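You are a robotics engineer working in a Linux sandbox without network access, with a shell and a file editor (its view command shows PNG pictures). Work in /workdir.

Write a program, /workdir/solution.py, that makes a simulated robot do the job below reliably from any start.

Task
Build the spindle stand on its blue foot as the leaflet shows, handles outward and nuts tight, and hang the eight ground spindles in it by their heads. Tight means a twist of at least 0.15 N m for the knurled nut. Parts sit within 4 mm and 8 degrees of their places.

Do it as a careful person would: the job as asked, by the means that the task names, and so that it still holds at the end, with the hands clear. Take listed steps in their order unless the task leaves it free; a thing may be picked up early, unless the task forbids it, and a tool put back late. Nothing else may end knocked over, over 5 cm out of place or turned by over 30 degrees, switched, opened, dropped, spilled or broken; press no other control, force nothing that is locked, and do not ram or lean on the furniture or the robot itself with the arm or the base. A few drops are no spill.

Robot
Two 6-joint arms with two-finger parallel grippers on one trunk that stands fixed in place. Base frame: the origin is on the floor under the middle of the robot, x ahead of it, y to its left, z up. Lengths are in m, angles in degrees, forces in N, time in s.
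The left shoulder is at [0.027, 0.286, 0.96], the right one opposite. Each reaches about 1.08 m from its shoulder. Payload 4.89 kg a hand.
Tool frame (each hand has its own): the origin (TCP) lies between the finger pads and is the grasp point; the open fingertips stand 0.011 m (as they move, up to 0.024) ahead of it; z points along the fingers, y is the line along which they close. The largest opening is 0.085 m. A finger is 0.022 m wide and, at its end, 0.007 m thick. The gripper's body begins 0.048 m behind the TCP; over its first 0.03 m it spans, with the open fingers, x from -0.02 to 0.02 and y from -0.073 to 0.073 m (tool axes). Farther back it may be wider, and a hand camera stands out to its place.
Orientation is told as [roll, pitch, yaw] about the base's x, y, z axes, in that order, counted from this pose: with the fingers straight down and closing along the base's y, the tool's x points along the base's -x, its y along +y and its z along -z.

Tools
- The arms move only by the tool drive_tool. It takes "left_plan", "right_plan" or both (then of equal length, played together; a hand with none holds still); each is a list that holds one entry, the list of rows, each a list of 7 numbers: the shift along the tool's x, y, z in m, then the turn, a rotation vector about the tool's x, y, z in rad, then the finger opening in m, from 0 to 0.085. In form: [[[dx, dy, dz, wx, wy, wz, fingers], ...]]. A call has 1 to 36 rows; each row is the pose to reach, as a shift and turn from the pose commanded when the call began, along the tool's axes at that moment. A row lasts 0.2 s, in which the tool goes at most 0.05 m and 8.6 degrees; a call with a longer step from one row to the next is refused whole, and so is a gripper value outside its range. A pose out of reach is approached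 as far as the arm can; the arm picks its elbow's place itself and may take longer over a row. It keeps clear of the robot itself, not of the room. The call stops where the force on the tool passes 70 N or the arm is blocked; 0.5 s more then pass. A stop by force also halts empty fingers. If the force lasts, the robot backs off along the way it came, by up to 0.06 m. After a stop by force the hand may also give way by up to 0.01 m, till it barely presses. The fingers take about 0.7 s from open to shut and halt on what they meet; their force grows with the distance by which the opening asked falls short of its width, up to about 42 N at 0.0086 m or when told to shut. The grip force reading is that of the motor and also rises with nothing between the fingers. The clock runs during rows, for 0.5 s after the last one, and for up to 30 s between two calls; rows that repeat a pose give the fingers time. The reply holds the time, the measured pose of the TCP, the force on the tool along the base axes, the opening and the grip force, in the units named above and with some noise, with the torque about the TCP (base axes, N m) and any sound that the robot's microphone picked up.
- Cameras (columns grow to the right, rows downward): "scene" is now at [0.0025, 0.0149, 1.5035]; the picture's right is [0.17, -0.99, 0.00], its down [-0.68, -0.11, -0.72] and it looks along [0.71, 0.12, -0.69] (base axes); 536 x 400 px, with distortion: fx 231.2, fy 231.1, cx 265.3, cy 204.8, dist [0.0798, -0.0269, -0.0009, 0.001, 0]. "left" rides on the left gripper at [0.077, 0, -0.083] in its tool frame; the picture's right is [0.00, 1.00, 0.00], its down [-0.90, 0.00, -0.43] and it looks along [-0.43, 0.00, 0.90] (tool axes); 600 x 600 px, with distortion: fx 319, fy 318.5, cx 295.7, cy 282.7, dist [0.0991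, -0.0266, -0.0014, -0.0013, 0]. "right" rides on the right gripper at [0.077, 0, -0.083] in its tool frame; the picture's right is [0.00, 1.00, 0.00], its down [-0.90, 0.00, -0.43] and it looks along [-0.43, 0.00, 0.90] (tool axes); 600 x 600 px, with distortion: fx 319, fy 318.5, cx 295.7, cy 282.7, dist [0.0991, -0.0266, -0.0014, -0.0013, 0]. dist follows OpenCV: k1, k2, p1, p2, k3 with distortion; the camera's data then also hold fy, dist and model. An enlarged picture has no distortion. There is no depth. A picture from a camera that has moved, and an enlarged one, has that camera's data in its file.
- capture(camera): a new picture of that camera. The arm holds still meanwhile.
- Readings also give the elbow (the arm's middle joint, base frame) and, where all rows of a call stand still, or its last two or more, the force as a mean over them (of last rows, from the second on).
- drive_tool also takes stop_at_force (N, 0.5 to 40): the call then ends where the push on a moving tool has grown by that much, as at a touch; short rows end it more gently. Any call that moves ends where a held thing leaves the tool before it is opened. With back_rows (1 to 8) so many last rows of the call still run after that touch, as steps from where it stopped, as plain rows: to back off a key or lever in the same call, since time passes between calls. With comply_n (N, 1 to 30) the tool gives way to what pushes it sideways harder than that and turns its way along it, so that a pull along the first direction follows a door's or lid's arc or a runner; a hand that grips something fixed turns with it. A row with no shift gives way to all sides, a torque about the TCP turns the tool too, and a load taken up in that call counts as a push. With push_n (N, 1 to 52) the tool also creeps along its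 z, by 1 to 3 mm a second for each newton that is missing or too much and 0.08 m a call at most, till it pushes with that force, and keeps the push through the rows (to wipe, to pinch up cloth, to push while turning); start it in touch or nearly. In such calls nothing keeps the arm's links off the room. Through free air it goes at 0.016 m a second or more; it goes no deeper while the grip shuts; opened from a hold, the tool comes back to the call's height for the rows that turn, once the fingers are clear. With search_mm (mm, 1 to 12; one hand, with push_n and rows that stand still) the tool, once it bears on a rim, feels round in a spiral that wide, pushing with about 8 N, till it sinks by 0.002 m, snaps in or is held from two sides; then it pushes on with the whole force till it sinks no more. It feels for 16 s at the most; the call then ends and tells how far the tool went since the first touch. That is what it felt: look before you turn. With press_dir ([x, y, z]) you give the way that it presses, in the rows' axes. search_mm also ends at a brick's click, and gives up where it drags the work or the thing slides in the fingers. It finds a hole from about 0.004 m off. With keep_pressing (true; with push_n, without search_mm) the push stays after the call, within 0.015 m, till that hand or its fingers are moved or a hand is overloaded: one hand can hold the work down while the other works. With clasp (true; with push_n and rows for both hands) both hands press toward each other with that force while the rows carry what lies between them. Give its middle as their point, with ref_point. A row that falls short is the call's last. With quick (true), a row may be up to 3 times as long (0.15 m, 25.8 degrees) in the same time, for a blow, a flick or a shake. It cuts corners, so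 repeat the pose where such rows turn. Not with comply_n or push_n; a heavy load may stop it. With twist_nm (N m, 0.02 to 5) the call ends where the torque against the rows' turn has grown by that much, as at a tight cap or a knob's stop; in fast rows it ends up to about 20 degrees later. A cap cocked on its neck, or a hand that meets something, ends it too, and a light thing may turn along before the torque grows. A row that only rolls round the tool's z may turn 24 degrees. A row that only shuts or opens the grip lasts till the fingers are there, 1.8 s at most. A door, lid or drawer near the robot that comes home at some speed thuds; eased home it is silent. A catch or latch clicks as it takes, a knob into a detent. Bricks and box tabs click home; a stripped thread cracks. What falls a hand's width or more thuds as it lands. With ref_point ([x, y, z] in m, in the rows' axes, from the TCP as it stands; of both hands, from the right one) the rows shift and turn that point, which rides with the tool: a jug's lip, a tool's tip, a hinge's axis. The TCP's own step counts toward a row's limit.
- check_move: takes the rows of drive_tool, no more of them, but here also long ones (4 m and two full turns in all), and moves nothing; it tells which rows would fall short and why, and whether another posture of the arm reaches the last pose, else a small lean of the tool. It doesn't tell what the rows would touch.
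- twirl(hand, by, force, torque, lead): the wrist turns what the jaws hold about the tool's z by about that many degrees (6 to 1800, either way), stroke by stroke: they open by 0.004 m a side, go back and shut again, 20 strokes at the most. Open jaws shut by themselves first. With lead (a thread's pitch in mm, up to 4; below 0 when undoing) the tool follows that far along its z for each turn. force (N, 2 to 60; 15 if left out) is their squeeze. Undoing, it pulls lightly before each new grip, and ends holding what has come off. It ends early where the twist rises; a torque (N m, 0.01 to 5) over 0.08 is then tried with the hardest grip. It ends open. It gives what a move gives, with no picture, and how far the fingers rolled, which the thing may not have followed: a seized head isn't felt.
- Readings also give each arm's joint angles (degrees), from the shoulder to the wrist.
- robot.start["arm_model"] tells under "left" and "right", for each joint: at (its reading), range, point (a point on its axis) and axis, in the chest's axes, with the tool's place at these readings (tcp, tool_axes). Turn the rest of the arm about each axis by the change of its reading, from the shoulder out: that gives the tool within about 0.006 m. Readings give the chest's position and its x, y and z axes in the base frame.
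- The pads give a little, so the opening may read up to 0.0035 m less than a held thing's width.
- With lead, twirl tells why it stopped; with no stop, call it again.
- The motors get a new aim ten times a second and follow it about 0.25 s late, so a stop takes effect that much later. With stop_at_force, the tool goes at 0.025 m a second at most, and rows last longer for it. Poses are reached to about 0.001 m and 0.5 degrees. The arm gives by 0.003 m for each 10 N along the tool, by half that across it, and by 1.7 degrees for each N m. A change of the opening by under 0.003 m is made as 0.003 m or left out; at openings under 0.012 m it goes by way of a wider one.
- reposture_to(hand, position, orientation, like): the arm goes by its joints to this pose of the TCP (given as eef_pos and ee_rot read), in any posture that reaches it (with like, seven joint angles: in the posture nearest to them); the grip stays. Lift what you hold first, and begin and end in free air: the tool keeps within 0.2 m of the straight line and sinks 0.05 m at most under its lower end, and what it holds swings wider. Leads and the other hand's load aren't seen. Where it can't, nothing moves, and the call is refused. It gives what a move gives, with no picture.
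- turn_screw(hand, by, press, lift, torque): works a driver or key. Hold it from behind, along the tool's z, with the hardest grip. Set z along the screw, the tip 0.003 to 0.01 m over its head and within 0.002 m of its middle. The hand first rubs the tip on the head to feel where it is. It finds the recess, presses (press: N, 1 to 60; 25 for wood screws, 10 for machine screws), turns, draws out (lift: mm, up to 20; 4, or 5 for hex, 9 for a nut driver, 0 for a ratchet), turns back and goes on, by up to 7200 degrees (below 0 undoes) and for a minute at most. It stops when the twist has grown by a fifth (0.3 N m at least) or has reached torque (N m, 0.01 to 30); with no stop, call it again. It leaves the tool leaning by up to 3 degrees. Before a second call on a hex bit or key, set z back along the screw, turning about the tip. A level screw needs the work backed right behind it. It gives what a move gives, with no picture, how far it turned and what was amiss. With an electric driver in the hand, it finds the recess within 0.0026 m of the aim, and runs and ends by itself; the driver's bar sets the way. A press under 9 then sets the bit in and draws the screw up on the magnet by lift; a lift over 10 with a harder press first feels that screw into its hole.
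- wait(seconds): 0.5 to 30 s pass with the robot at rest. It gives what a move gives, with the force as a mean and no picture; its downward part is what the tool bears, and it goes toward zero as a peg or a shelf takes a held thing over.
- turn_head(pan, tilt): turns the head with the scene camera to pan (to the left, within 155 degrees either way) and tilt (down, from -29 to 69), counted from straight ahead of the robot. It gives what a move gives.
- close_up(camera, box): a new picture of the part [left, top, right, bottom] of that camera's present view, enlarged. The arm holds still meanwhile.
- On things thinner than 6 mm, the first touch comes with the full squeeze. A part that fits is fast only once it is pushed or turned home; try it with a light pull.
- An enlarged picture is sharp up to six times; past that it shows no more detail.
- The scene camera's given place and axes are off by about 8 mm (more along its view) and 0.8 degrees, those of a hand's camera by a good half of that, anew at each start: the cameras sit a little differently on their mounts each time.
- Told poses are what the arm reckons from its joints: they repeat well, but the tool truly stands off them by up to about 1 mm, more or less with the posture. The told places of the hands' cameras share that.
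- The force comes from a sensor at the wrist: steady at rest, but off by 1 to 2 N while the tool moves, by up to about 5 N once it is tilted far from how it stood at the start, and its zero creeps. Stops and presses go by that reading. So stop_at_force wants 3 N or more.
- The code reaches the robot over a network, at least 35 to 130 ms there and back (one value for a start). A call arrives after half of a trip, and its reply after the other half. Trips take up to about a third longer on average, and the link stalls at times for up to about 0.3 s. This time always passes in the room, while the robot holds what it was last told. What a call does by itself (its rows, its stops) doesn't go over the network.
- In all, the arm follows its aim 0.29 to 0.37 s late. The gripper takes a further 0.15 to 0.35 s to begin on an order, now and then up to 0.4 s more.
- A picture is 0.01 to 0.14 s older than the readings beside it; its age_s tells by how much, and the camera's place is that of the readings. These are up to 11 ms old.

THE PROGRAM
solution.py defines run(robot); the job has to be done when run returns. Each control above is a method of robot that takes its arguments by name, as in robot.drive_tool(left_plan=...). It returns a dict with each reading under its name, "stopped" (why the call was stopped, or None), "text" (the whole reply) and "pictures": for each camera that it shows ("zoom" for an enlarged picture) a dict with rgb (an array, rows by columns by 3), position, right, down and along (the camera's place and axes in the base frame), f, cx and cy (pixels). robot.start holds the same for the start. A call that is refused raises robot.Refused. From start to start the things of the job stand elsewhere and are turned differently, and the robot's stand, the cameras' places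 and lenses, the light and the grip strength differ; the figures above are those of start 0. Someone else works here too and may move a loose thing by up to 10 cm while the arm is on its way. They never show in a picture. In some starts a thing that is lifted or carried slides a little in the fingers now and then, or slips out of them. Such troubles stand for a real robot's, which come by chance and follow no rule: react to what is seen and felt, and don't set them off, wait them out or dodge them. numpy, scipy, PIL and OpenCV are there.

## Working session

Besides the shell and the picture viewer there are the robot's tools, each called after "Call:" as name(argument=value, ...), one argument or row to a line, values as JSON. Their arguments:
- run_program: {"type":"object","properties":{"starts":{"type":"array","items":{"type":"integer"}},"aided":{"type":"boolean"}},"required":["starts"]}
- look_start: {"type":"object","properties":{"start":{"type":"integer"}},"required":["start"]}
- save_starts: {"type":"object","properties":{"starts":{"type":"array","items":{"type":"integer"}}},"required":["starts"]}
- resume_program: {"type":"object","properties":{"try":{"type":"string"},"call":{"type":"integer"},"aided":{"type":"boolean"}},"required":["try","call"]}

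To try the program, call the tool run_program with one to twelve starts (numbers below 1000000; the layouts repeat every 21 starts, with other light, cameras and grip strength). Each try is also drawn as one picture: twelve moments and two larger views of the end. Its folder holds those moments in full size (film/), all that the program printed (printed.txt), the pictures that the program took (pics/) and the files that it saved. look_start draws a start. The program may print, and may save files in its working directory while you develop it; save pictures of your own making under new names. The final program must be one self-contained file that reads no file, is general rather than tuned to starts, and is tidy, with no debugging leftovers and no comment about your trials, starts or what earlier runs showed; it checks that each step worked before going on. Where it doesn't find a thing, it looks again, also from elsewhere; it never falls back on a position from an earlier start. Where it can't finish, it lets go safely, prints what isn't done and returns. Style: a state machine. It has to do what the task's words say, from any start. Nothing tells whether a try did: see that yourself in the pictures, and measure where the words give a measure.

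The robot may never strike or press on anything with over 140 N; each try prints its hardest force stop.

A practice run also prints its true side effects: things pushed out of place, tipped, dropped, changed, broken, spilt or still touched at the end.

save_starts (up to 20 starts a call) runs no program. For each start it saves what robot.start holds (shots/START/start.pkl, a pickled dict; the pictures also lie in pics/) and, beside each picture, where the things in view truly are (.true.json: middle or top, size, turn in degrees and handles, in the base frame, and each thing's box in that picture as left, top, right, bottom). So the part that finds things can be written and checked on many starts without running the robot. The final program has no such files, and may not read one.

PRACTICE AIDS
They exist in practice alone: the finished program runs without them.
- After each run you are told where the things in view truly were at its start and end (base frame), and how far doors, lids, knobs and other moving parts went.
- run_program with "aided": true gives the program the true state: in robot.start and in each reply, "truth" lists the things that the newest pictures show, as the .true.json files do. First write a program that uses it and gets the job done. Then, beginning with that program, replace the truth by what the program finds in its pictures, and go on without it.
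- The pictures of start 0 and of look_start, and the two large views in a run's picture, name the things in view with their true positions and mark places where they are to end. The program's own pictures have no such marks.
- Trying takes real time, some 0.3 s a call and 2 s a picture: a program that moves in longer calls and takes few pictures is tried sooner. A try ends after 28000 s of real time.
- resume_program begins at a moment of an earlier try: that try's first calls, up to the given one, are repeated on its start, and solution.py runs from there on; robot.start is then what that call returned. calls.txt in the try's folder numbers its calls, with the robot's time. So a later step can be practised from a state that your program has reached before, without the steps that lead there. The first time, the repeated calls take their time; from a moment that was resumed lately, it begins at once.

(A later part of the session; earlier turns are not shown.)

```bash
cd /workdir; cat src/50_bench.py src/55_hands.py src/60_foot.py
```

```text
# ---------------------------------------------------------------- the workplace

TRAVEL = 0.25
TABLE_TINTS = (0.02, -0.2)
PARKED = {"left": Pose([0.52, 0.48, 1.1], tool_axes()), "right": Pose([0.48, -0.42, 1.08], tool_axes())}


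def distances(points, boxes):
    """How far each point is from the nearest of some boxes, each a pose and half sizes."""
    least = np.full(np.shape(points)[:-1], np.inf)
    for box, half in boxes:
        outside = np.maximum(np.abs(box.inverse()(points)) - half, 0)
        least = np.minimum(least, np.sqrt((outside * outside).sum(-1)))
    return least


def room(poses, width, boxes):
    """For each pose of a hand, its least distance from the boxes."""
    centres, radii = hand_balls(width)
    return (distances(np.array([pose(centres) for pose in poses]), boxes) - radii).min(1)


class Bench:
    """What is known of the workplace, and ways to look at it and to move about in it."""

    def __init__(self, robot):
        self.link = Link(robot)
        self.left, self.right = Arm(self.link, "left"), Arm(self.link, "right")
        self.stand = self.rack = None
        self.standing_legs, self.loose_nuts = [], []
        self.legs_in, self.handles_on, self.nuts_on, self.nuts_tight, self.spindles_in = [], [], [], [], []
        self.plate_on = False

    @property
    def top(self):
        return self.left.top

    # -- room

    def tall_things(self):
        leg = (0.007, 0.007, LEG_LENGTH / 2)
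        boxes = [(pose @ Pose(Z * LEG_LENGTH / 2), leg) for pose in self.standing_legs]
        if self.rack is not None:
            boxes.append((self.rack @ Pose([0.29, 0.0, 0.1]), (0.05, 0.18, 0.12)))
        if self.stand is not None:
            boxes += [(self.stand @ Pose(corner - 0.015 * Z), (0.012, 0.012, 0.015)) for corner in CORNERS]
            boxes += [(self.stand @ Pose(CORNERS[k] + 0.05 * Z), leg) for k in self.legs_in]
            if self.plate_on:
                boxes.append((self.stand @ Pose(0.117 * Z), (0.108, 0.064, 0.018)))
            boxes += [(self.stand @ Pose([0.12 * end, 0, 0.111]), (0.013, 0.034, 0.005)) for end in self.handles_on]
        return boxes

    def all_things(self, arm):
        """The tall things and the low ones, at the heights at which this arm sees them."""
        front = 0.42 if self.rack is None else self.rack.p[0] - 0.2
        boxes = self.tall_things() + [(Pose([front + 0.5, 0, arm.top - 0.1]), (0.5, 2.0, 0.1))]
        if self.stand is not None:
            boxes.append((Pose(at_height(self.stand.p, arm.top), self.stand.R), (0.125, 0.08, 0.014)))
        if self.rack is not None:
            rack = Pose(at_height(self.rack.p, arm.top + BOARD_HEIGHT), self.rack.R)
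            boxes += [(rack @ Pose([x, y, 0]), (a, b, height)) for x, y, a, b, height in RACK_RELIEF]
            boxes.append((rack @ Pose([0.053, 0, -BOARD_HEIGHT]), (0.153, 0.134, BOARD_HEIGHT)))
        return boxes

    def other(self, arm):
        return self.right if arm is self.left else self.left

    def allows(self, arm, *poses):
        """Whether the arm reaches these poses with its links clear of everything."""
        for pose in poses:
            q = arm.posture(pose)
            if q is None or distances(arm.links(q), self.all_things(arm)).min() < LINK_RADIUS + 0.01:
                return False
        return True

    def gaps(self, arm, postures):
        """For each posture, how far the arm and its load are from all things and from the other arm."""
        centres, radii = arm.balls(postures)
        (others,), their_radii = self.other(arm).balls([self.other(arm).joints])
        apart = [(cdist(own, others) - their_radii).min(1) for own in centres]
        return (np.minimum(distances(centres, self.all_things(arm)), apart) - radii).min(1)

    def climb(self, arm, q, height):
        """Postures from q up to a height, drawing back where the reach or the room needs it."""
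        way, gap = [q], self.gaps(arm, [q])[0]
        while len(way) < 30:
            pose = arm.forward(way[-1])[0]
            if pose.p[2] >= height:
                break
            back, out = unit(level(arm.base - pose.p)), -pose.R[:, 2]
            for direction in (Z, Z + 0.5 * back, Z + 1.2 * back, Z + out, out):
                q = arm.solve(pose.shifted(0.02 * unit(direction)), way[-1])
                if q is not None and arm.strain(q) <= arm.strain(way[-1]):
                    wider = self.gaps(arm, [q])[0]
                    if wider >= min(gap, 0.02) - 0.002:
                        way, gap = way + [q], wider
                        break
            else:
                break
        return way

    def route(self, arm, start, end):
        """Three runs of postures from one posture to another: up, across by the joints, and down."""
        for height in self.top + TRAVEL + np.arange(0, 0.21, 0.05):
            up, down = self.climb(arm, start, height), self.climb(arm, end, height)[::-1]
            count = int(np.degrees(np.abs(down[0] - up[-1]) * [2, 2, 2, 1, 1, 0.7]).max()) + 2
            across = np.linspace(up[-1], down[0], count)
            gaps = self.gaps(arm, [*across[::3], across[-1]])
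            if gaps.min() >= max(min(0.03, gaps[0] - 0.003, gaps[-1] - 0.003), 0.012):
                return up, across, down
        raise Setback(f"there is no free way for the {arm.side} arm")

    def go(self, arm, goal, opening=None, step=ROW_SHIFT):
        """Travel to a pose through free air."""
        if opening is not None:
            arm.opening = opening
        if norm(level(goal.p - arm.pose.p)) < 0.03 and turn_between(goal, arm.pose) < 10:
            return arm.move(goal, step)
        start, end = arm.solve(arm.pose, arm.joints), arm.posture(goal)
        if end is None:
            raise Setback(f"the {arm.side} arm cannot reach its goal")
        rows = []
        for run in self.route(arm, arm.joints if start is None else start, end):
            if len(run) > 1:
                rows += rows[-1:] + thinned([arm.forward(q)[0] for q in run], step)
        arm.fly(rows[:-1] + [goal])

    def park(self, arm):
        if norm(arm.pose.p - PARKED[arm.side].p) > 0.02:
            self.go(arm, PARKED[arm.side])

    def call_up(self, arm):
        """Make way for one arm by parking the other."""
        self.park(self.other(arm))
        return arm

    def clear(self, arm, keep_hold=False):
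        """Let go, unless told to keep hold, and rise straight up out of the work."""
        if arm.opening == 0 and not keep_hold:
            arm.grip(min(arm.width + 0.012, FULL_OPEN))
        if arm.pose.R[2, 2] > -0.6 and not keep_hold:
            arm.shift(-0.04 * arm.pose.R[:, 2], stop_at_force=15)
        way = self.climb(arm, arm.joints, self.top + TRAVEL)
        if len(way) > 1:
            told = arm.forward(way[0])[0].inverse() @ arm.pose
            arm.play([arm.forward(q)[0] @ told for q in way[1:]], stop_at_force=20)

    def stand_aside(self, arm):
        """Take a part in the left hand up and out of the other hand's view of the stand."""
        here = arm.pose
        self.go(arm, Pose([min(here.p[0], 0.64), self.stand.p[1] + 0.28, self.top + TRAVEL + 0.06], here.R), step=0.03)

    def put_down(self, arm):
        """Lower what the hand still holds onto the bench beside the stand, and let go."""
        if arm.opening == 0 and arm.width > 0.003:
            self.clear(arm, keep_hold=True)
            spot = self.stand.p + [0.02, 0.27, 0] if arm is self.left else self.rack([0, -0.22, 0])
            self.go(arm, Pose(at_height(spot, self.top + TRAVEL), arm.pose.R))
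            arm.shift(-TRAVEL * Z, stop_at_force=6)
            arm.grip(arm.width + 0.015)

    def vantage(self, arm, target, distance, lean=0, turn=0, roll=0):
        """A free pose within reach from which the arm's camera sees the target, or None."""
        for farther, more in product((1.0, 1.2, 1.45), range(0, 61, 10)):
            axes = tool_axes(arm.bearing(target) + turn, min(lean + more, 60), roll)
            pose = viewpoint(target, distance * farther, axes)
            if room([pose], FULL_OPEN, self.all_things(arm))[0] > 0.025 and self.allows(arm, pose):
                return pose
        return None

    def visit(self, arm, target, distance, opening=FULL_OPEN, **how):
        """Take the arm's camera to where it sees a place."""
        pose = self.vantage(arm, target, distance, **how)
        if pose is None:
            raise Setback(f"the {arm.side} camera cannot get a view of the place")
        self.go(arm, pose, 0 if arm.opening == 0 else opening)

    def view(self, arm, target, distance, **how):
        self.visit(arm, target, distance, **how)
        return arm.look()

    def views(self, arm, target, distance):
        """Pictures of a place from one side after another, for as long as they are asked for."""
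        for lean, turn, farther in ((0, 0, 1.0), (25, 30, 1.15), (25, -30, 1.15)):
            if self.vantage(arm, target, distance * farther, lean, turn) is not None:
                yield self.view(arm, target, distance * farther, lean=lean, turn=turn)

    def without_stand(self, view):
        """The picture, with the stand's upper part left out."""
        view.hide(self.stand(box_corners(0.142, 0.072, PLATE_TOP - 0.012, STUD_TIP + 0.008)))
        return view

    # -- the stand

    def foot_in(self, view, near, half):
        """The foot's pose as one picture shows it, or None."""
        centre = at_height(near, self.top + 0.012)
        pose, score = find_flat([view], is_blue, FOOT_BOXES, centre, half, 0.004, np.arange(-180, 0, 3), 0.02)
        if score < 0.4:
            return None
        yaw = pose.yaw if self.stand is None else self.stand.yaw + wrap(pose.yaw - self.stand.yaw, 180)
        pose = scan([view], foot_outline, Pose(at_height(pose.p, self.top + FOOT_HEIGHT), about(Z, yaw)), 0.012, 3, 0.018)
        pose, share = follow([view], foot_with(self.legs_in), pose, 0, 0, leeway(0.004, 0.004, 0.006, 1, 1, 2))
        note("foot", pose.p, pose.yaw, score, share)
        return pose if share > 0.45 else None

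    def balance(self, arm, view, foot):
        """Take a camera's colour cast from the bare table round the foot."""
        plan = Plan(at_height(foot.p, self.top), 0.2, 0.004)
        colours, seen = plan.colours(view)
        beyond = (np.abs(foot.inverse()(plan.points))[..., :2] - [0.125, 0.08]).max(-1)
        red, blue, _ = tints(colours[seen & (beyond > 0.012) & (beyond < 0.035)])
        if len(red) > 100:
            cast = np.clip([np.median(red), np.median(blue)] - np.array(TABLE_TINTS), -0.12, 0.12)
            arm.gains = arm.gains * np.exp([-cast[0], 0, -cast[1]])

    def find_foot(self):
        """Look for the foot all over the bench."""
        for place in ([0.76, 0.17], [0.72, 0.4], [0.72, -0.05]):
            target = np.array([*place, self.top])
            for view in self.views(self.left, target, 0.42):
                foot = self.foot_in(view, target, 0.45)
                if foot is not None:
                    self.stand = Pose(at_height(foot.p, self.top + FOOT_HEIGHT), about(Z, foot.yaw))
                    return
        raise Setback("the foot was not found")

    def calibrate(self, arm):
        """Find how the arm's camera truly sits on it, from views of the foot; returns the foot's pose."""
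        arm.mount, views, poses = np.zeros(6), [], []
        for lean, turn, roll in ((0, 0, 90), (0, 0, 0), (0, 0, -90), (35, -25, -30), (45, 0, 0), (35, 25, 30)):
            if self.vantage(arm, self.stand.p, 0.25, lean, turn, roll) is None:
                continue
            view = self.view(arm, self.stand.p, 0.25, lean=lean, turn=turn, roll=roll)
            foot = self.foot_in(view, self.stand.p, 0.3)
            if foot is not None:
                views.append(view)
                poses.append(foot)
        if len(views) < 4:
            raise Setback("too few pictures showed the foot")
        mount, foot, misfit = calibrate(views, poses, foot_with([]))
        note("calibrated", arm.side, len(views), mount[:3] * 1e3, np.degrees(mount[3:]), foot.p, foot.yaw, misfit)
        if misfit > 0.0009:
            raise Setback("the foot did not stay in one place")
        self.balance(arm, views[1], foot)
        arm.mount, arm.top = mount, foot.p[2] - FOOT_HEIGHT
        return Pose(foot.p, about(Z, foot.yaw))

    def follow_plate(self, view, reach=0.006):
        """Measure the stand again by the plate that lies on it."""
        guess = self.stand @ Pose(PLATE_TOP * Z)
        plate, share = follow([view], plate_with(self.handles_on, self.spindles_in), guess, reach, 1, leeway(0.002, 0.002, yaw=0.4))
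        note("stand by plate", (plate.p - guess.p) * 1e3, plate.yaw - guess.yaw, share)
        if share < 0.4:
            raise Setback("the stand is no longer where it was")
        self.stand = plate @ Pose(-PLATE_TOP * Z)

    # -- the rack

    def find_rack(self):
        """Look for the board that holds the legs and the spindles."""
        target = np.array([self.stand.p[0] - 0.02, self.stand.p[1] - 0.3, self.top + BOARD_HEIGHT])
        for view in self.views(self.right, target, 0.4):
            rack, score = find_flat([view], is_wood, RACK_BOARD, target, 0.36, 0.004, np.arange(-24, 25, 2), 0.02)
            note("rack", rack.p, rack.yaw, score)
            if score > 0.45:
                self.rack = rack
                return
        raise Setback("the rack was not found")

    def follow_rack(self, view):
        """Measure the rack again with the right camera; returns whether the picture bore it out."""
        guess = Pose(at_height(self.rack.p, self.right.top + BOARD_HEIGHT), self.rack.R)
        rack, share = follow([view], block_shape, guess, 0.012, 2, leeway(0.002, 0.002, yaw=1))
        note("rack by block", (rack.p - guess.p) * 1e3, rack.yaw - guess.yaw, share)
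        if share > 0.5:
            self.rack = rack
        return share > 0.5


# ---------------------------------------------------------------- taking hold


def sight(view, shape, pose, kept, name, reach=0.005):
    """Measure a part again just before it is taken; it may have shifted, but not along `kept`."""
    start = Pose(pose.p, rotation(swing(Z, kept)))
    inner = start.inverse() @ pose
    moved, share = follow([view], lambda eye: shape(inner.inverse()(eye)).placed(inner), start, reach, 0,
                          leeway(0.002, 0.002))
    note(name, "close", (moved.p - pose.p) * 1e3, share)
    if share < 0.5:
        raise Setback(f"the {name} is no longer where it was")
    return moved @ inner


def take(arm, grasp, approach, width, slack=0.002):
    """Close in along the fingers, feeling for obstacles, and grip a thing of a known width."""
    opening, ahead = arm.opening, grasp.R[:, 2]
    arm.settle(grasp.shifted(-approach * ahead), along=ahead)
    for _ in range(3):
        stopped = arm.shift(grasp.p - arm.pose.p, stop_at_force=6)
        if not stopped or norm(grasp.p - arm.pose.p) < slack:
            break
        note("met", (grasp.p - arm.pose.p) * 1e3, arm.force)
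        arm.shift(-0.004 * ahead)
    else:
        arm.shift(-approach * ahead)
        raise Setback("the fingers met something")
    if abs(arm.grip(0) - width) > 0.003:
        note("width", arm.width)
        arm.grip(opening)
        arm.shift(-approach * ahead)
        raise Setback("the fingers did not close on the part")


def holds(arm, width):
    return arm.opening == 0 and abs(arm.width - width) < 0.003


def check_hold(arm, width, name):
    if not holds(arm, width):
        raise Setback(f"the {name} has left the hand")


# ---------------------------------------------------------------- step 1: the foot


def plate_hold(stand):
    """Where the left hand will have to be to set the plate on a stand at this pose."""
    return Pose(stand([0, -0.05, PLATE_TOP]), tool_axes(stand.yaw + 90, 90, 90))


def in_reach(bench, stand):
    """Whether the left hand can do all the steps on a stand at this pose."""
    places = [*(CORNERS + 0.2 * Z), *(HOLES + 0.29 * Z)]
    above = [Pose(stand(place), tool_axes(stand.yaw + 90)) for place in places]
    return abs(wrap(stand.yaw + 90)) < 25 and bench.left.reaches(plate_hold(stand), *above)


def place_for_foot(bench, views):
    """A free spot to turn the foot on, and the pose between the boards in which to build on it."""
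    def taken(rgb):
        red, blue, _ = tints(rgb)
        return is_wood(rgb) | is_green(rgb) | is_yellow(rgb) | ((blue > 0.1) & (red > -0.15))

    plan = Plan(at_height(bench.rack([0, 0.3, 0]), bench.top + BOARD_HEIGHT), 0.32, 0.004)
    under_foot = (np.abs(bench.stand.inverse()(plan.points))[..., :2] < [0.135, 0.09]).all(-1)
    filled = ((plan.votes(views, taken) > 0) & ~under_foot).astype(np.uint8)
    filled = cv2.morphologyEx(filled, cv2.MORPH_OPEN, np.ones((3, 3), np.uint8))
    free = cv2.distanceTransform(1 - filled, cv2.DIST_L2, 5) * plan.cell
    ahead = plan.points[..., 0] - bench.rack.p[0]
    aside = plan.points[..., 1] - plan.points[..., 1].mean()
    worth = np.minimum(free, 0.17) - 0.3 * np.abs(ahead) - 0.05 * np.abs(aside)
    pivot = plan.points.reshape(-1, 3)[worth.argmax()]
    for forward, yaw in product(np.arange(0.02, 0.1, 0.01), (-90, -82)):
        x = min(bench.rack.p[0] - 0.02, 0.72) + forward
        row = np.abs(plan.points[:, 0, 0] - x).argmin()
        y = plan.points[row, (np.minimum(free[row], 0.18) - 0.3 * np.abs(plan.points[row, :, 1] - pivot[1])).argmax(), 1]
        goal = Pose([x, y, bench.stand.p[2]], about(Z, yaw))
        if in_reach(bench, goal.shifted(-0.012 * X)):
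            return at_height(pivot, goal.p[2]), goal
    raise Setback("there is no place for the foot within reach")


def slide_foot(bench, pivot, goal):
    """Take the foot by a socket and walk it to the goal, turning it on the way at `pivot`.

    The fingers cannot twist it against its friction outright, so it is kept gliding to and fro
    along the line from the socket to its middle, which takes no twist.
    """
    arm, foot = bench.left, bench.stand
    turn = wrap(goal.yaw - foot.yaw, 180)
    if abs(turn) < 20:
        pivot = (foot.p + goal.p) / 2
    stations = [(foot.p, 0.0), (pivot, 0.0), (pivot, turn), (goal.p, turn)]
    way = []
    for (p, a), (q, b) in zip(stations, stations[1:]):
        steps = int(np.ceil(max(norm(q - p) / 0.007, abs(b - a) / 4, 1)))
        way += [Pose(p + (q - p) * t, about(Z, foot.yaw + a + (b - a) * t)) for t in np.arange(1, steps + 1) / steps]

    def merit(hold):
        poses = [pose @ hold for pose in [foot] + way[::-max(len(way) // 5, 1)]]
        postures = [arm.posture(pose) for pose in poses + [poses[0].shifted(0.08 * Z)]]
        if any(q is None for q in postures) or np.ptp([q[5] for q in postures]) > np.pi:
            return -np.inf
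        gap = room([pose.shifted(0.03 * Z) for pose in poses], 0.05, bench.tall_things()).min()
        return min(gap, 0.03) - 0.004 * abs(postures[0][5]) - 0.02 * norm(poses[0].p - arm.base)

    holds = [Pose(corner + 0.004 * Z, tool_axes(head)) for corner in CORNERS for head in (0, 90, 180, 270)]
    hold = max(holds, key=merit)
    if merit(hold) == -np.inf:
        raise Setback("the foot is out of reach")
    bench.go(arm, (foot @ hold).shifted(0.035 * Z), 0.05)
    socket = foot @ Pose(level(hold.p))
    seen, share = follow([arm.look()], socket_shape, socket, 0.006, 0, leeway(0.003, 0.003))
    if share < 0.5:
        raise Setback("the foot is no longer where it was")
    take(arm, (foot @ hold).shifted(seen.p - socket.p), 0.035, 0.024)
    held = foot.inverse() @ arm.pose
    strokes = [pose @ Pose(0.011 * (-1) ** k * unit(level(held.p))) for k, pose in enumerate(way)] + way[-1:]
    stopped = arm.play([pose @ held for pose in strokes for _ in range(2)])
    note("slid", arm.width, arm.reading("wrist_torque"))
    bench.stand = arm.pose @ held.inverse()
    arm.grip(0.05)
    arm.shift(0.06 * Z)
    if stopped:
        raise Setback("the foot stuck")


def measure_foot(bench):
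    """Look at the bare foot again; keeps its pose with x to the robot's right."""
    for view in bench.views(bench.left, bench.stand.p, 0.27):
        foot = bench.foot_in(view, bench.stand.p, 0.3)
        if foot is not None:
            foot = refine([view], foot_with([]), Pose(at_height(foot.p, bench.top + FOOT_HEIGHT), about(Z, foot.yaw)),
                          leeway(0.003, 0.003, yaw=2))
            bench.stand = Pose(foot.p, about(Z, wrap(foot.yaw + 90, 180) - 90))
            return
    raise Setback("the foot was lost from view")
```

```bash
cd /workdir; cat src/62_legs.py src/64_plate.py src/66_handles.py
```

```text
# ---------------------------------------------------------------- step 2: the legs


def leg_end(eye):
    """A leg's lower end: its outline and the lower edges of the faces that are turned to the eye."""
    faces = [out for out in (X, -X, Y, -Y) if eye @ out > 0.02]
    runs = [0.005 * np.cross(Z, out) for out in faces]
    return joined([bar_outline(eye, 0.006, 0.001, 0.02, 12),
                   *(segment(0.0057 * out - run, 0.0057 * out + run, out - Z, 10, -1) for out, run in zip(faces, runs))])


def held_leg(eye):
    return joined([leg_end(eye), leg_shape(eye)])


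def leg_slide(view, leg):
    """How far a leg has slid down: to where the plain face that it turns to the camera ends."""
    face = max((X, -X, Y, -Y), key=lambda out: out @ leg.inverse()(view.pose.p))
    run = np.arange(0.03, -0.09, -0.001)
    strip = 0.006 * face + run[:, None, None] * Z + np.linspace(-0.004, 0.004, 5)[None, :, None] * np.cross(Z, face)
    colours = sample(view.smooth(1), view.project(leg(strip)))
    change = contrast(colours[:-4], colours[4:], 0, colours[:10].mean()).mean(1)
    first = int(np.argmax(change > 0.07))
    return -run[first + change[first:first + 3].argmax() + 2]


def leg_in_hand(view, leg):
    """Measure the leg in the fingers, which may have slid down in them."""
    slide = leg_slide(view, leg)
    if abs(slide) > 0.004:
        leg = leg @ Pose(-slide * Z)
    leg = refine([view], held_leg, leg, leeway(0.001, 0.001, 0.002, 1, 1), (0.003, 0.002, 0.001))
    note("leg in hand", slide * 1e3, leg.tilt, agreement([view], leg_end, leg))
    return leg


def find_legs(bench):
    """Find the legs that stand in the rack, with the left camera."""
    for view in bench.views(bench.left, bench.rack([0.02, 0, 0.06]), 0.33):
        guess = Pose(at_height(bench.rack.p, bench.top + BOARD_HEIGHT), bench.rack.R)
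        rack, share = follow([view], rack_shape, guess, 0.018, 3, leeway(0.002, 0.002, yaw=1))
        found = [(rack @ slot, agreement([view], leg_shape, rack @ slot, 0.001)) for slot in LEG_SLOTS]
        note("legs", rack.p, rack.yaw, share, [round(float(share), 2) for pose, share in found])
        if share > 0.35:
            bench.rack = rack
            bench.standing_legs = [pose for pose, share in found if share > 0.65]
            if len(bench.standing_legs) + len(bench.legs_in) >= len(CORNERS):
                return
    if not bench.standing_legs:
        raise Setback("no leg was found")


def leg_grasp(bench, leg):
    """A grasp on a standing leg, with the hand leaning no more than its reach needs."""
    for lean, height, head in product(range(40, 66, 5), (0.07, 0.085, 0.1), (0, -90)):
        axes = tool_axes(leg.yaw + head, lean)
        grasp = Pose(leg(height * Z) - 0.008 * axes[:, 2], axes)
        before = grasp.shifted(-0.045 * axes[:, 2])
        lowest = grasp.shifted(-0.006 * Z)
        if (bench.allows(bench.left, grasp, grasp.shifted(0.04 * Z))
                and room([lowest, before], 0.035, bench.all_things(bench.left)).min() > 0.008
                and lowest(CAMERA)[2] > bench.stand.p[2] + 0.034):
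            return grasp
    raise Setback("the leg is out of reach")


def fetch_leg(bench):
    """Take the nearest leg from the rack; returns its pose in the hand."""
    arm = bench.left
    leg = bench.standing_legs.pop(0)
    grasp = leg_grasp(bench, leg)
    bench.go(arm, grasp.shifted(-0.045 * grasp.R[:, 2]), 0.035)
    seen, share = follow([arm.look()], leg_shape, leg, 0, 0, leeway(0.0005, 0.001))
    note("leg", (seen.p - leg.p) * 1e3, share)
    if share < 0.4:
        raise Setback("the leg is no longer where it was")
    take(arm, grasp.shifted(seen.p - leg.p), 0.04, LEG_SIDE)
    held = arm.pose.inverse() @ seen
    arm.load = held(rod_points(LEG_LENGTH))
    arm.shift(0.04 * Z, step=0.01)
    return held


def seat_leg(bench, held, corner):
    """Put the leg in the hand into a socket."""
    arm = bench.left
    socket = bench.stand @ Pose(CORNERS[corner])

    def hand_over(height):
        """The hand's pose that puts the leg upright, square with the socket and this high over it."""
        poses = [socket @ Pose(height * Z, about(Z, turn)) @ held.inverse() for turn in (0, 90, 180, 270)]
        return max(poses, key=lambda pose: pose.R[0, 2])

    def depth():
        return (socket.p - (arm.pose @ held).p)[2]

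    bench.go(arm, hand_over(0.07))
    check_hold(arm, LEG_SIDE, "leg")
    held = arm.pose.inverse() @ leg_in_hand(arm.look(), arm.pose @ held)
    arm.move(hand_over(0.025), step=0.02)
    check_hold(arm, LEG_SIDE, "leg")
    view = arm.look()
    socket, share = follow([view], socket_shape, socket, 0.005, 0, leeway(0.002, 0.002))
    note("hover", (socket.p - bench.stand(CORNERS[corner])) * 1e3, share)
    if share < 0.5:
        raise Setback("the socket is no longer where it was")
    held = arm.pose.inverse() @ leg_in_hand(view, arm.pose @ held)
    for _ in range(6):
        arm.settle(hand_over(0.003), held.p, within=0.0003)
        touched = arm.shift(-0.013 * Z, step=0.003, stop_at_force=5)
        note("down", touched, ((arm.pose @ held).p - socket.p) * 1e3, arm.force)
        if not touched or depth() > 0.005:
            break
        view = arm.look_at([socket(0.014 * d) for d in (X, -X, Y, -Y)] + [socket(0.02 * Z)], 6)
        socket = refine([view], socket_shape, socket, leeway(0.0005, 0.0005))
        leg = Pose(at_height((arm.pose @ held).p, socket.p[2]), (arm.pose @ held).R)
        leg = scan([view], leg_end, leg, 0.009, step=0.0005)
        leg = refine([view], leg_end, leg, leeway(0.001, 0.001), (0.0008, 0.0005))
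        held = arm.pose.inverse() @ leg
        note("touch", (leg.p - socket.p) * 1e3, agreement([view], socket_shape, socket), agreement([view], leg_end, leg))
        if norm(leg.p - socket.p) < 0.001:
            arm.feel(8, 0.002)
            if depth() > 0.003:
                break
        arm.shift(0.004 * Z)
    else:
        raise Setback("the leg would not enter its socket")
    arm.shift(-(SOCKET_DEPTH + 0.005 - depth()) * Z, step=0.004, stop_at_force=10)
    if depth() < SOCKET_DEPTH - 0.004:
        arm.feel(20, 0.001)
    note("home", ((arm.pose @ held).p - socket.p) * 1e3, arm.force)
    arm.grip(0.035)
    arm.shift(-0.06 * arm.pose.R[:, 2])
    place = socket @ Pose(-SOCKET_DEPTH * Z)
    leg, share = follow([arm.look()], leg_shape, place, 0, 0, leeway(0.0005, 0.0005, 0.003, 0.5, 0.5))
    note("seated", (leg.p - place.p) * 1e3, leg.tilt, share)
    if share < 0.5 or norm(leg.p - place.p) > 0.003:
        raise Setback("the leg does not stand in its socket")


# ---------------------------------------------------------------- step 3: the plate

PLATE_RAILS = 0.032


def find_plate(bench):
    """The pose of the plate on its rails, with y pointing away from the robot."""
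    target = at_height(bench.stand([-0.33, 0.12, 0]), bench.top + PLATE_RAILS + PLATE_THICKNESS)
    for view in bench.views(bench.left, target, 0.36):
        plate, score = find_flat([view], is_yellow, PLATE_BOXES, target, 0.3, 0.004, np.arange(-180, 0, 3), 0.016)
        plate = scan([view], plate_shape, plate, 0.009, 3, 0.009)
        plate, share = follow([view], plate_shape, plate, 0, 0, leeway(0.002, 0.002, 0.003, 1, 1, 1))
        note("plate", score, plate.p, plate.yaw, plate.tilt, share)
        if score > 0.5 and share > 0.5:
            return plate
    raise Setback("the plate was not found")


def fetch_plate(bench):
    """Pinch the plate's near edge from a slant, and let it tip up into the fingers as they rise."""
    arm, plate = bench.left, find_plate(bench)
    slant, bite = np.radians(45), 0.018
    gap = (PLATE_THICKNESS + bite * np.sin(slant)) / np.cos(slant)
    opening = gap + 0.007
    edge = plate @ Pose([0, -0.064, -PLATE_THICKNESS])
    axes = tool_axes(90, 90 - np.degrees(slant), 90)
    forward, upward = axes[:, 2], np.cross(X, axes[:, 2])
    grasp = Pose((bite - fingertip_lead(opening)) * forward + (opening / 2 - 0.0015) * upward, axes)
    before = grasp.shifted([0, -0.034, 0.032])
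    bench.go(arm, edge @ before, opening)
    view = arm.look()
    seen, share = follow([view], plate_shape, plate, 0, 0, leeway(0.001, 0.001, 0.001, yaw=0.5))
    note("plate close", seen.p, seen.yaw, share)
    if share < 0.5:
        raise Setback("the plate is no longer where it was")
    edge = seen @ Pose([0, -0.064, -PLATE_THICKNESS])
    if arm.play([edge @ grasp.shifted([0, -0.014, 0.01]), edge @ grasp], stop_at_force=7):
        arm.move(edge @ before)
        raise Setback("the fingers met something")
    width = arm.grip(0)
    note("pinched", width, gap, arm.force, arm.reading("wrist_torque"))
    pivot, way = edge([0, 0.119, 0]), []
    for t in np.arange(1, 11) / 10:
        lifted = edge.turned(-edge.R[:, 0] * np.radians(25) * t, pivot)
        left = slant * (1 - t)
        gap = (PLATE_THICKNESS + bite * np.sin(left)) / np.cos(left)
        axes = tool_axes(90, 90 - np.degrees(left), 90)
        way.append(lifted @ Pose((bite - fingertip_lead(gap)) * axes[:, 2] + gap / 2 * np.cross(X, axes[:, 2]), axes))
    arm.play(way)
    note("tipped", arm.width, arm.force, arm.reading("wrist_torque"))
    held = way[-1].inverse() @ lifted @ Pose([0, 0.064, PLATE_THICKNESS])
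    arm.load = held(np.array(list(product(np.linspace(-0.105, 0.105, 7), (-0.06, 0.0, 0.06), (-0.003,)))))
    arm.shift(0.05 * Z, step=0.01)
    note("lifted", arm.width, arm.force, arm.reading("wrist_torque"))
    return held


def seat_plate(bench, held):
    """Lower the plate over the four studs, guided by the right camera."""
    arm, eye = bench.left, bench.right
    middle = bench.stand(PLATE_TOP * Z)
    views = [bench.view(eye, middle, 0.3, lean=20, turn=turn) for turn in (-10, 35)]
    stand, share = follow(views, foot_with(bench.legs_in), bench.stand, 0.006, 1, leeway(0.002, 0.002, 0.001, yaw=1))
    note("stand by right", stand.p, stand.yaw, share)
    if share < 0.5:
        raise Setback("the stand is no longer where it was")
    over = stand @ Pose((STUD_TIP + PLATE_THICKNESS + 0.008) * Z)
    bench.go(arm, over @ held.inverse(), step=0.025)
    for _ in range(6):
        check_hold(arm, PLATE_THICKNESS, "plate")
        view = eye.look()
        plate = scan([view], plate_shape, arm.pose @ held, 0.012, 4, 0.005)
        plate, share = follow([view], plate_shape, plate, 0, 0, leeway(0.002, 0.002, 0.003, 2, 2, 2))
        held = arm.pose.inverse() @ plate
        miss = max(norm(level(plate(corner) - over(corner))) for corner in CORNERS)
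        note("plate in hand", (plate.p - over.p) * 1e3, plate.yaw - over.yaw, plate.tilt, share, miss)
        if miss > 0.001 or plate.tilt > 0.7:
            arm.settle(over @ held.inverse(), held.p, within=0.0004)
            continue
        arm.shift(-0.041 * Z, step=0.005, stop_at_force=8)
        note("lowered", ((arm.pose @ held).p - stand.p) * 1e3, arm.force, arm.reading("wrist_torque"))
        if (arm.pose @ held).p[2] < stand.p[2] + STUD_TIP - 0.008:
            break
        arm.move(over @ held.inverse(), step=0.01)
    else:
        raise Setback("the plate would not go over the studs")
    arm.grip(0.03)
    arm.shift(-0.05 * arm.pose.R[:, 2])
    place = stand @ Pose(PLATE_TOP * Z)
    plate, share = follow([eye.look()], plate_shape, place, 0, 0, leeway(0.002, 0.002, 0.003, 2, 2, 2))
    note("plate seated", (plate.p - place.p) * 1e3, plate.tilt, share)
    if share < 0.45 or norm(plate.p - place.p) > 0.004 or plate.tilt > 2:
        raise Setback("the plate does not lie on the legs")


# ---------------------------------------------------------------- step 4: the handles


def handle_in(bench, view, near, half):
    """The rough pose of a handle that lies about in a picture, or None."""
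    centre = at_height(near, bench.top + BOARD_HEIGHT + 0.007)
    pose, score = find_flat([bench.without_stand(view)], is_green, HANDLE_BOXES, centre, half, 0.002,
                            np.arange(0, 360, 6), 0.008)
    note("handle", pose.p, pose.yaw, score)
    return pose.shifted(0.003 * Z) if score > 0.35 else None


def find_handle(bench):
    """Find a handle that is not on the stand, and measure it from two sides."""
    arm = bench.left
    for place in ([-0.33, 0.0, 0], [-0.5, 0.0, 0], [0.0, 0.0, 0]):
        target = at_height(bench.stand(place), bench.top)
        for view in bench.views(arm, target, 0.38):
            handle = handle_in(bench, view, target, 0.33)
            if handle is None:
                continue
            views = [bench.view(arm, handle.p, 0.27, lean=lean, turn=turn) for lean, turn in ((25, -40), (0, 0))]
            handle = handle_in(bench, views[-1], handle.p, 0.17)
            if handle is None:
                continue
            fits = []
            for roll, pitch in ((0, 0), (12, 0), (-12, 0), (0, 15), (0, -15)):
                guess = displaced(handle, leeway(roll=roll, pitch=pitch))
                guess = scan(views[::-1], handle_shape, guess, 0.006, 4, 0.009)
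                fits.append(follow(views, handle_shape, guess, 0, 0, leeway(0.003, 0.003, 0.003, 6, 8, 3)))
                note("  fit", fits[-1][0].p, fits[-1][0].yaw, fits[-1][0].tilt, fits[-1][1])
                if fits[-1][1] > 0.8:
                    break
            handle, share = max(fits, key=lambda fit: fit[1])
            if share > 0.55:
                return handle
    raise Setback("no handle was found")


def handle_place(stand, end):
    """The pose of the handle at one end (1 or -1) of the stand, its loop outward."""
    return stand @ Pose([0.095 * end, 0, HANDLE_TOP], about(Z, 90 - 90 * end))


def handle_grasp(bench, handle):
    """The plainest grasp on a handle's bar that has room and suits a free end of the stand.

    Returns the grasp, the opening for it, the handle's pose in the hand once the jaws
    have turned it square with them, and that end.
    """
    arm, ends = bench.left, [end for end in HANDLE_ENDS if end not in bench.handles_on]
    ways = product((90, -90), range(-45, 46, 15), (0, 0.02, -0.02), range(-14, 15, 7))
    for head, lean, aside, twist in sorted(ways, key=lambda way: abs(way[1]) / 20 + abs(way[2]) / 0.02 + abs(way[3]) / 6):
        axes = tool_axes(head, lean)
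        corner = fingertip_lead(BAR_WIDTH) * axes[:, 2] - 0.011 * abs(axes[2, 0]) * Z
        hold = Pose(aside * Y + (0.0015 - BAR_HEIGHT) * Z - corner, axes)
        grasp = handle @ hold.turned(np.radians(twist) * Z, aside * Y)
        opening = BAR_WIDTH + 0.011 + 0.022 * np.sin(np.radians(abs(twist)))
        way_in = [grasp.shifted(-back * grasp.R[:, 2]) for back in (0, 0.03, 0.06, 0.09)]
        if room(way_in, opening, bench.tall_things()).min() < 0.01 or not bench.allows(arm, *way_in[::3]):
            continue
        for end in ends:
            places = [(handle_place(bench.stand, end) @ hold).turned(np.radians(slack) * Z) for slack in (-3, 3)]
            if bench.allows(arm, *places, places[0].shifted(0.06 * Z)):
                note("handle grasp", head, lean, aside, twist, end)
                return grasp, opening, hold.inverse(), end
    raise Setback("there is no way to take hold of the handle")


def fetch_handle(bench):
    """Take a handle by its bar; returns its pose in the hand and the end of the stand that it is for."""
    arm, handle = bench.left, find_handle(bench)
    grasp, opening, held, end = handle_grasp(bench, handle)
    bench.go(arm, grasp.shifted(-0.03 * grasp.R[:, 2]), opening)
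    seen, share = follow([arm.look()], handle_shape, handle, 0, 0, leeway(0.001, 0.001, yaw=1))
    note("handle close", (seen.p - handle.p) * 1e3, share)
    if share < 0.4:
        raise Setback("the handle is no longer where it was")
    take(arm, seen @ handle.inverse() @ grasp, 0.03, BAR_WIDTH, slack=0.005)
    arm.load = held(np.array(list(product((0.0, 0.033), np.linspace(-0.058, 0.058, 5), (-0.005,)))))
    arm.shift(0.03 * unit(Z - arm.pose.R[:, 2]), step=0.01)
    return held, end


def seat_handle(bench, held, end):
    """Lower the handle in the hand over the two studs at one end of the stand."""
    arm = bench.left
    above = STUD_TIP - PLATE_TOP + 0.005

    def hand_over():
        return handle_place(bench.stand, end).shifted(above * Z) @ held.inverse()

    bench.go(arm, hand_over())
    for _ in range(4):
        check_hold(arm, BAR_WIDTH, "handle")
        view = arm.look()
        bench.follow_plate(view)
        handle, share = follow([view], handle_shape, arm.pose @ held, 0.006, 1, leeway(0.002, 0.002, 0.002, 3, 1, 1))
        note("handle in hand", (handle.p - (arm.pose @ held).p) * 1e3, handle.tilt, share)
        held = arm.pose.inverse() @ handle
        arm.settle(hand_over(), held.p, within=0.0004)
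        arm.shift(-(above + 0.003) * Z, step=0.005, stop_at_force=6)
        height = ((arm.pose @ held).p - handle_place(bench.stand, end).p)[2]
        note("lowered", ((arm.pose @ held).p - handle_place(bench.stand, end).p) * 1e3, arm.force, arm.reading("wrist_torque"))
        if height < 0.012:
            break
        arm.move(hand_over(), step=0.01)
    else:
        raise Setback("the handle would not go over the studs")
    arm.grip(0.03)
    arm.shift(0.05 * Z)
    place = handle_place(bench.stand, end)
    handle, share = follow([arm.look()], handle_shape, place, 0, 0, leeway(0.001, 0.001, 0.002, 2, 2, 1))
    note("handle seated", (handle.p - place.p) * 1e3, handle.tilt, share)
    if share < 0.4 or norm(handle.p - place.p) > 0.003:
        raise Setback("the handle does not lie on the plate")
```

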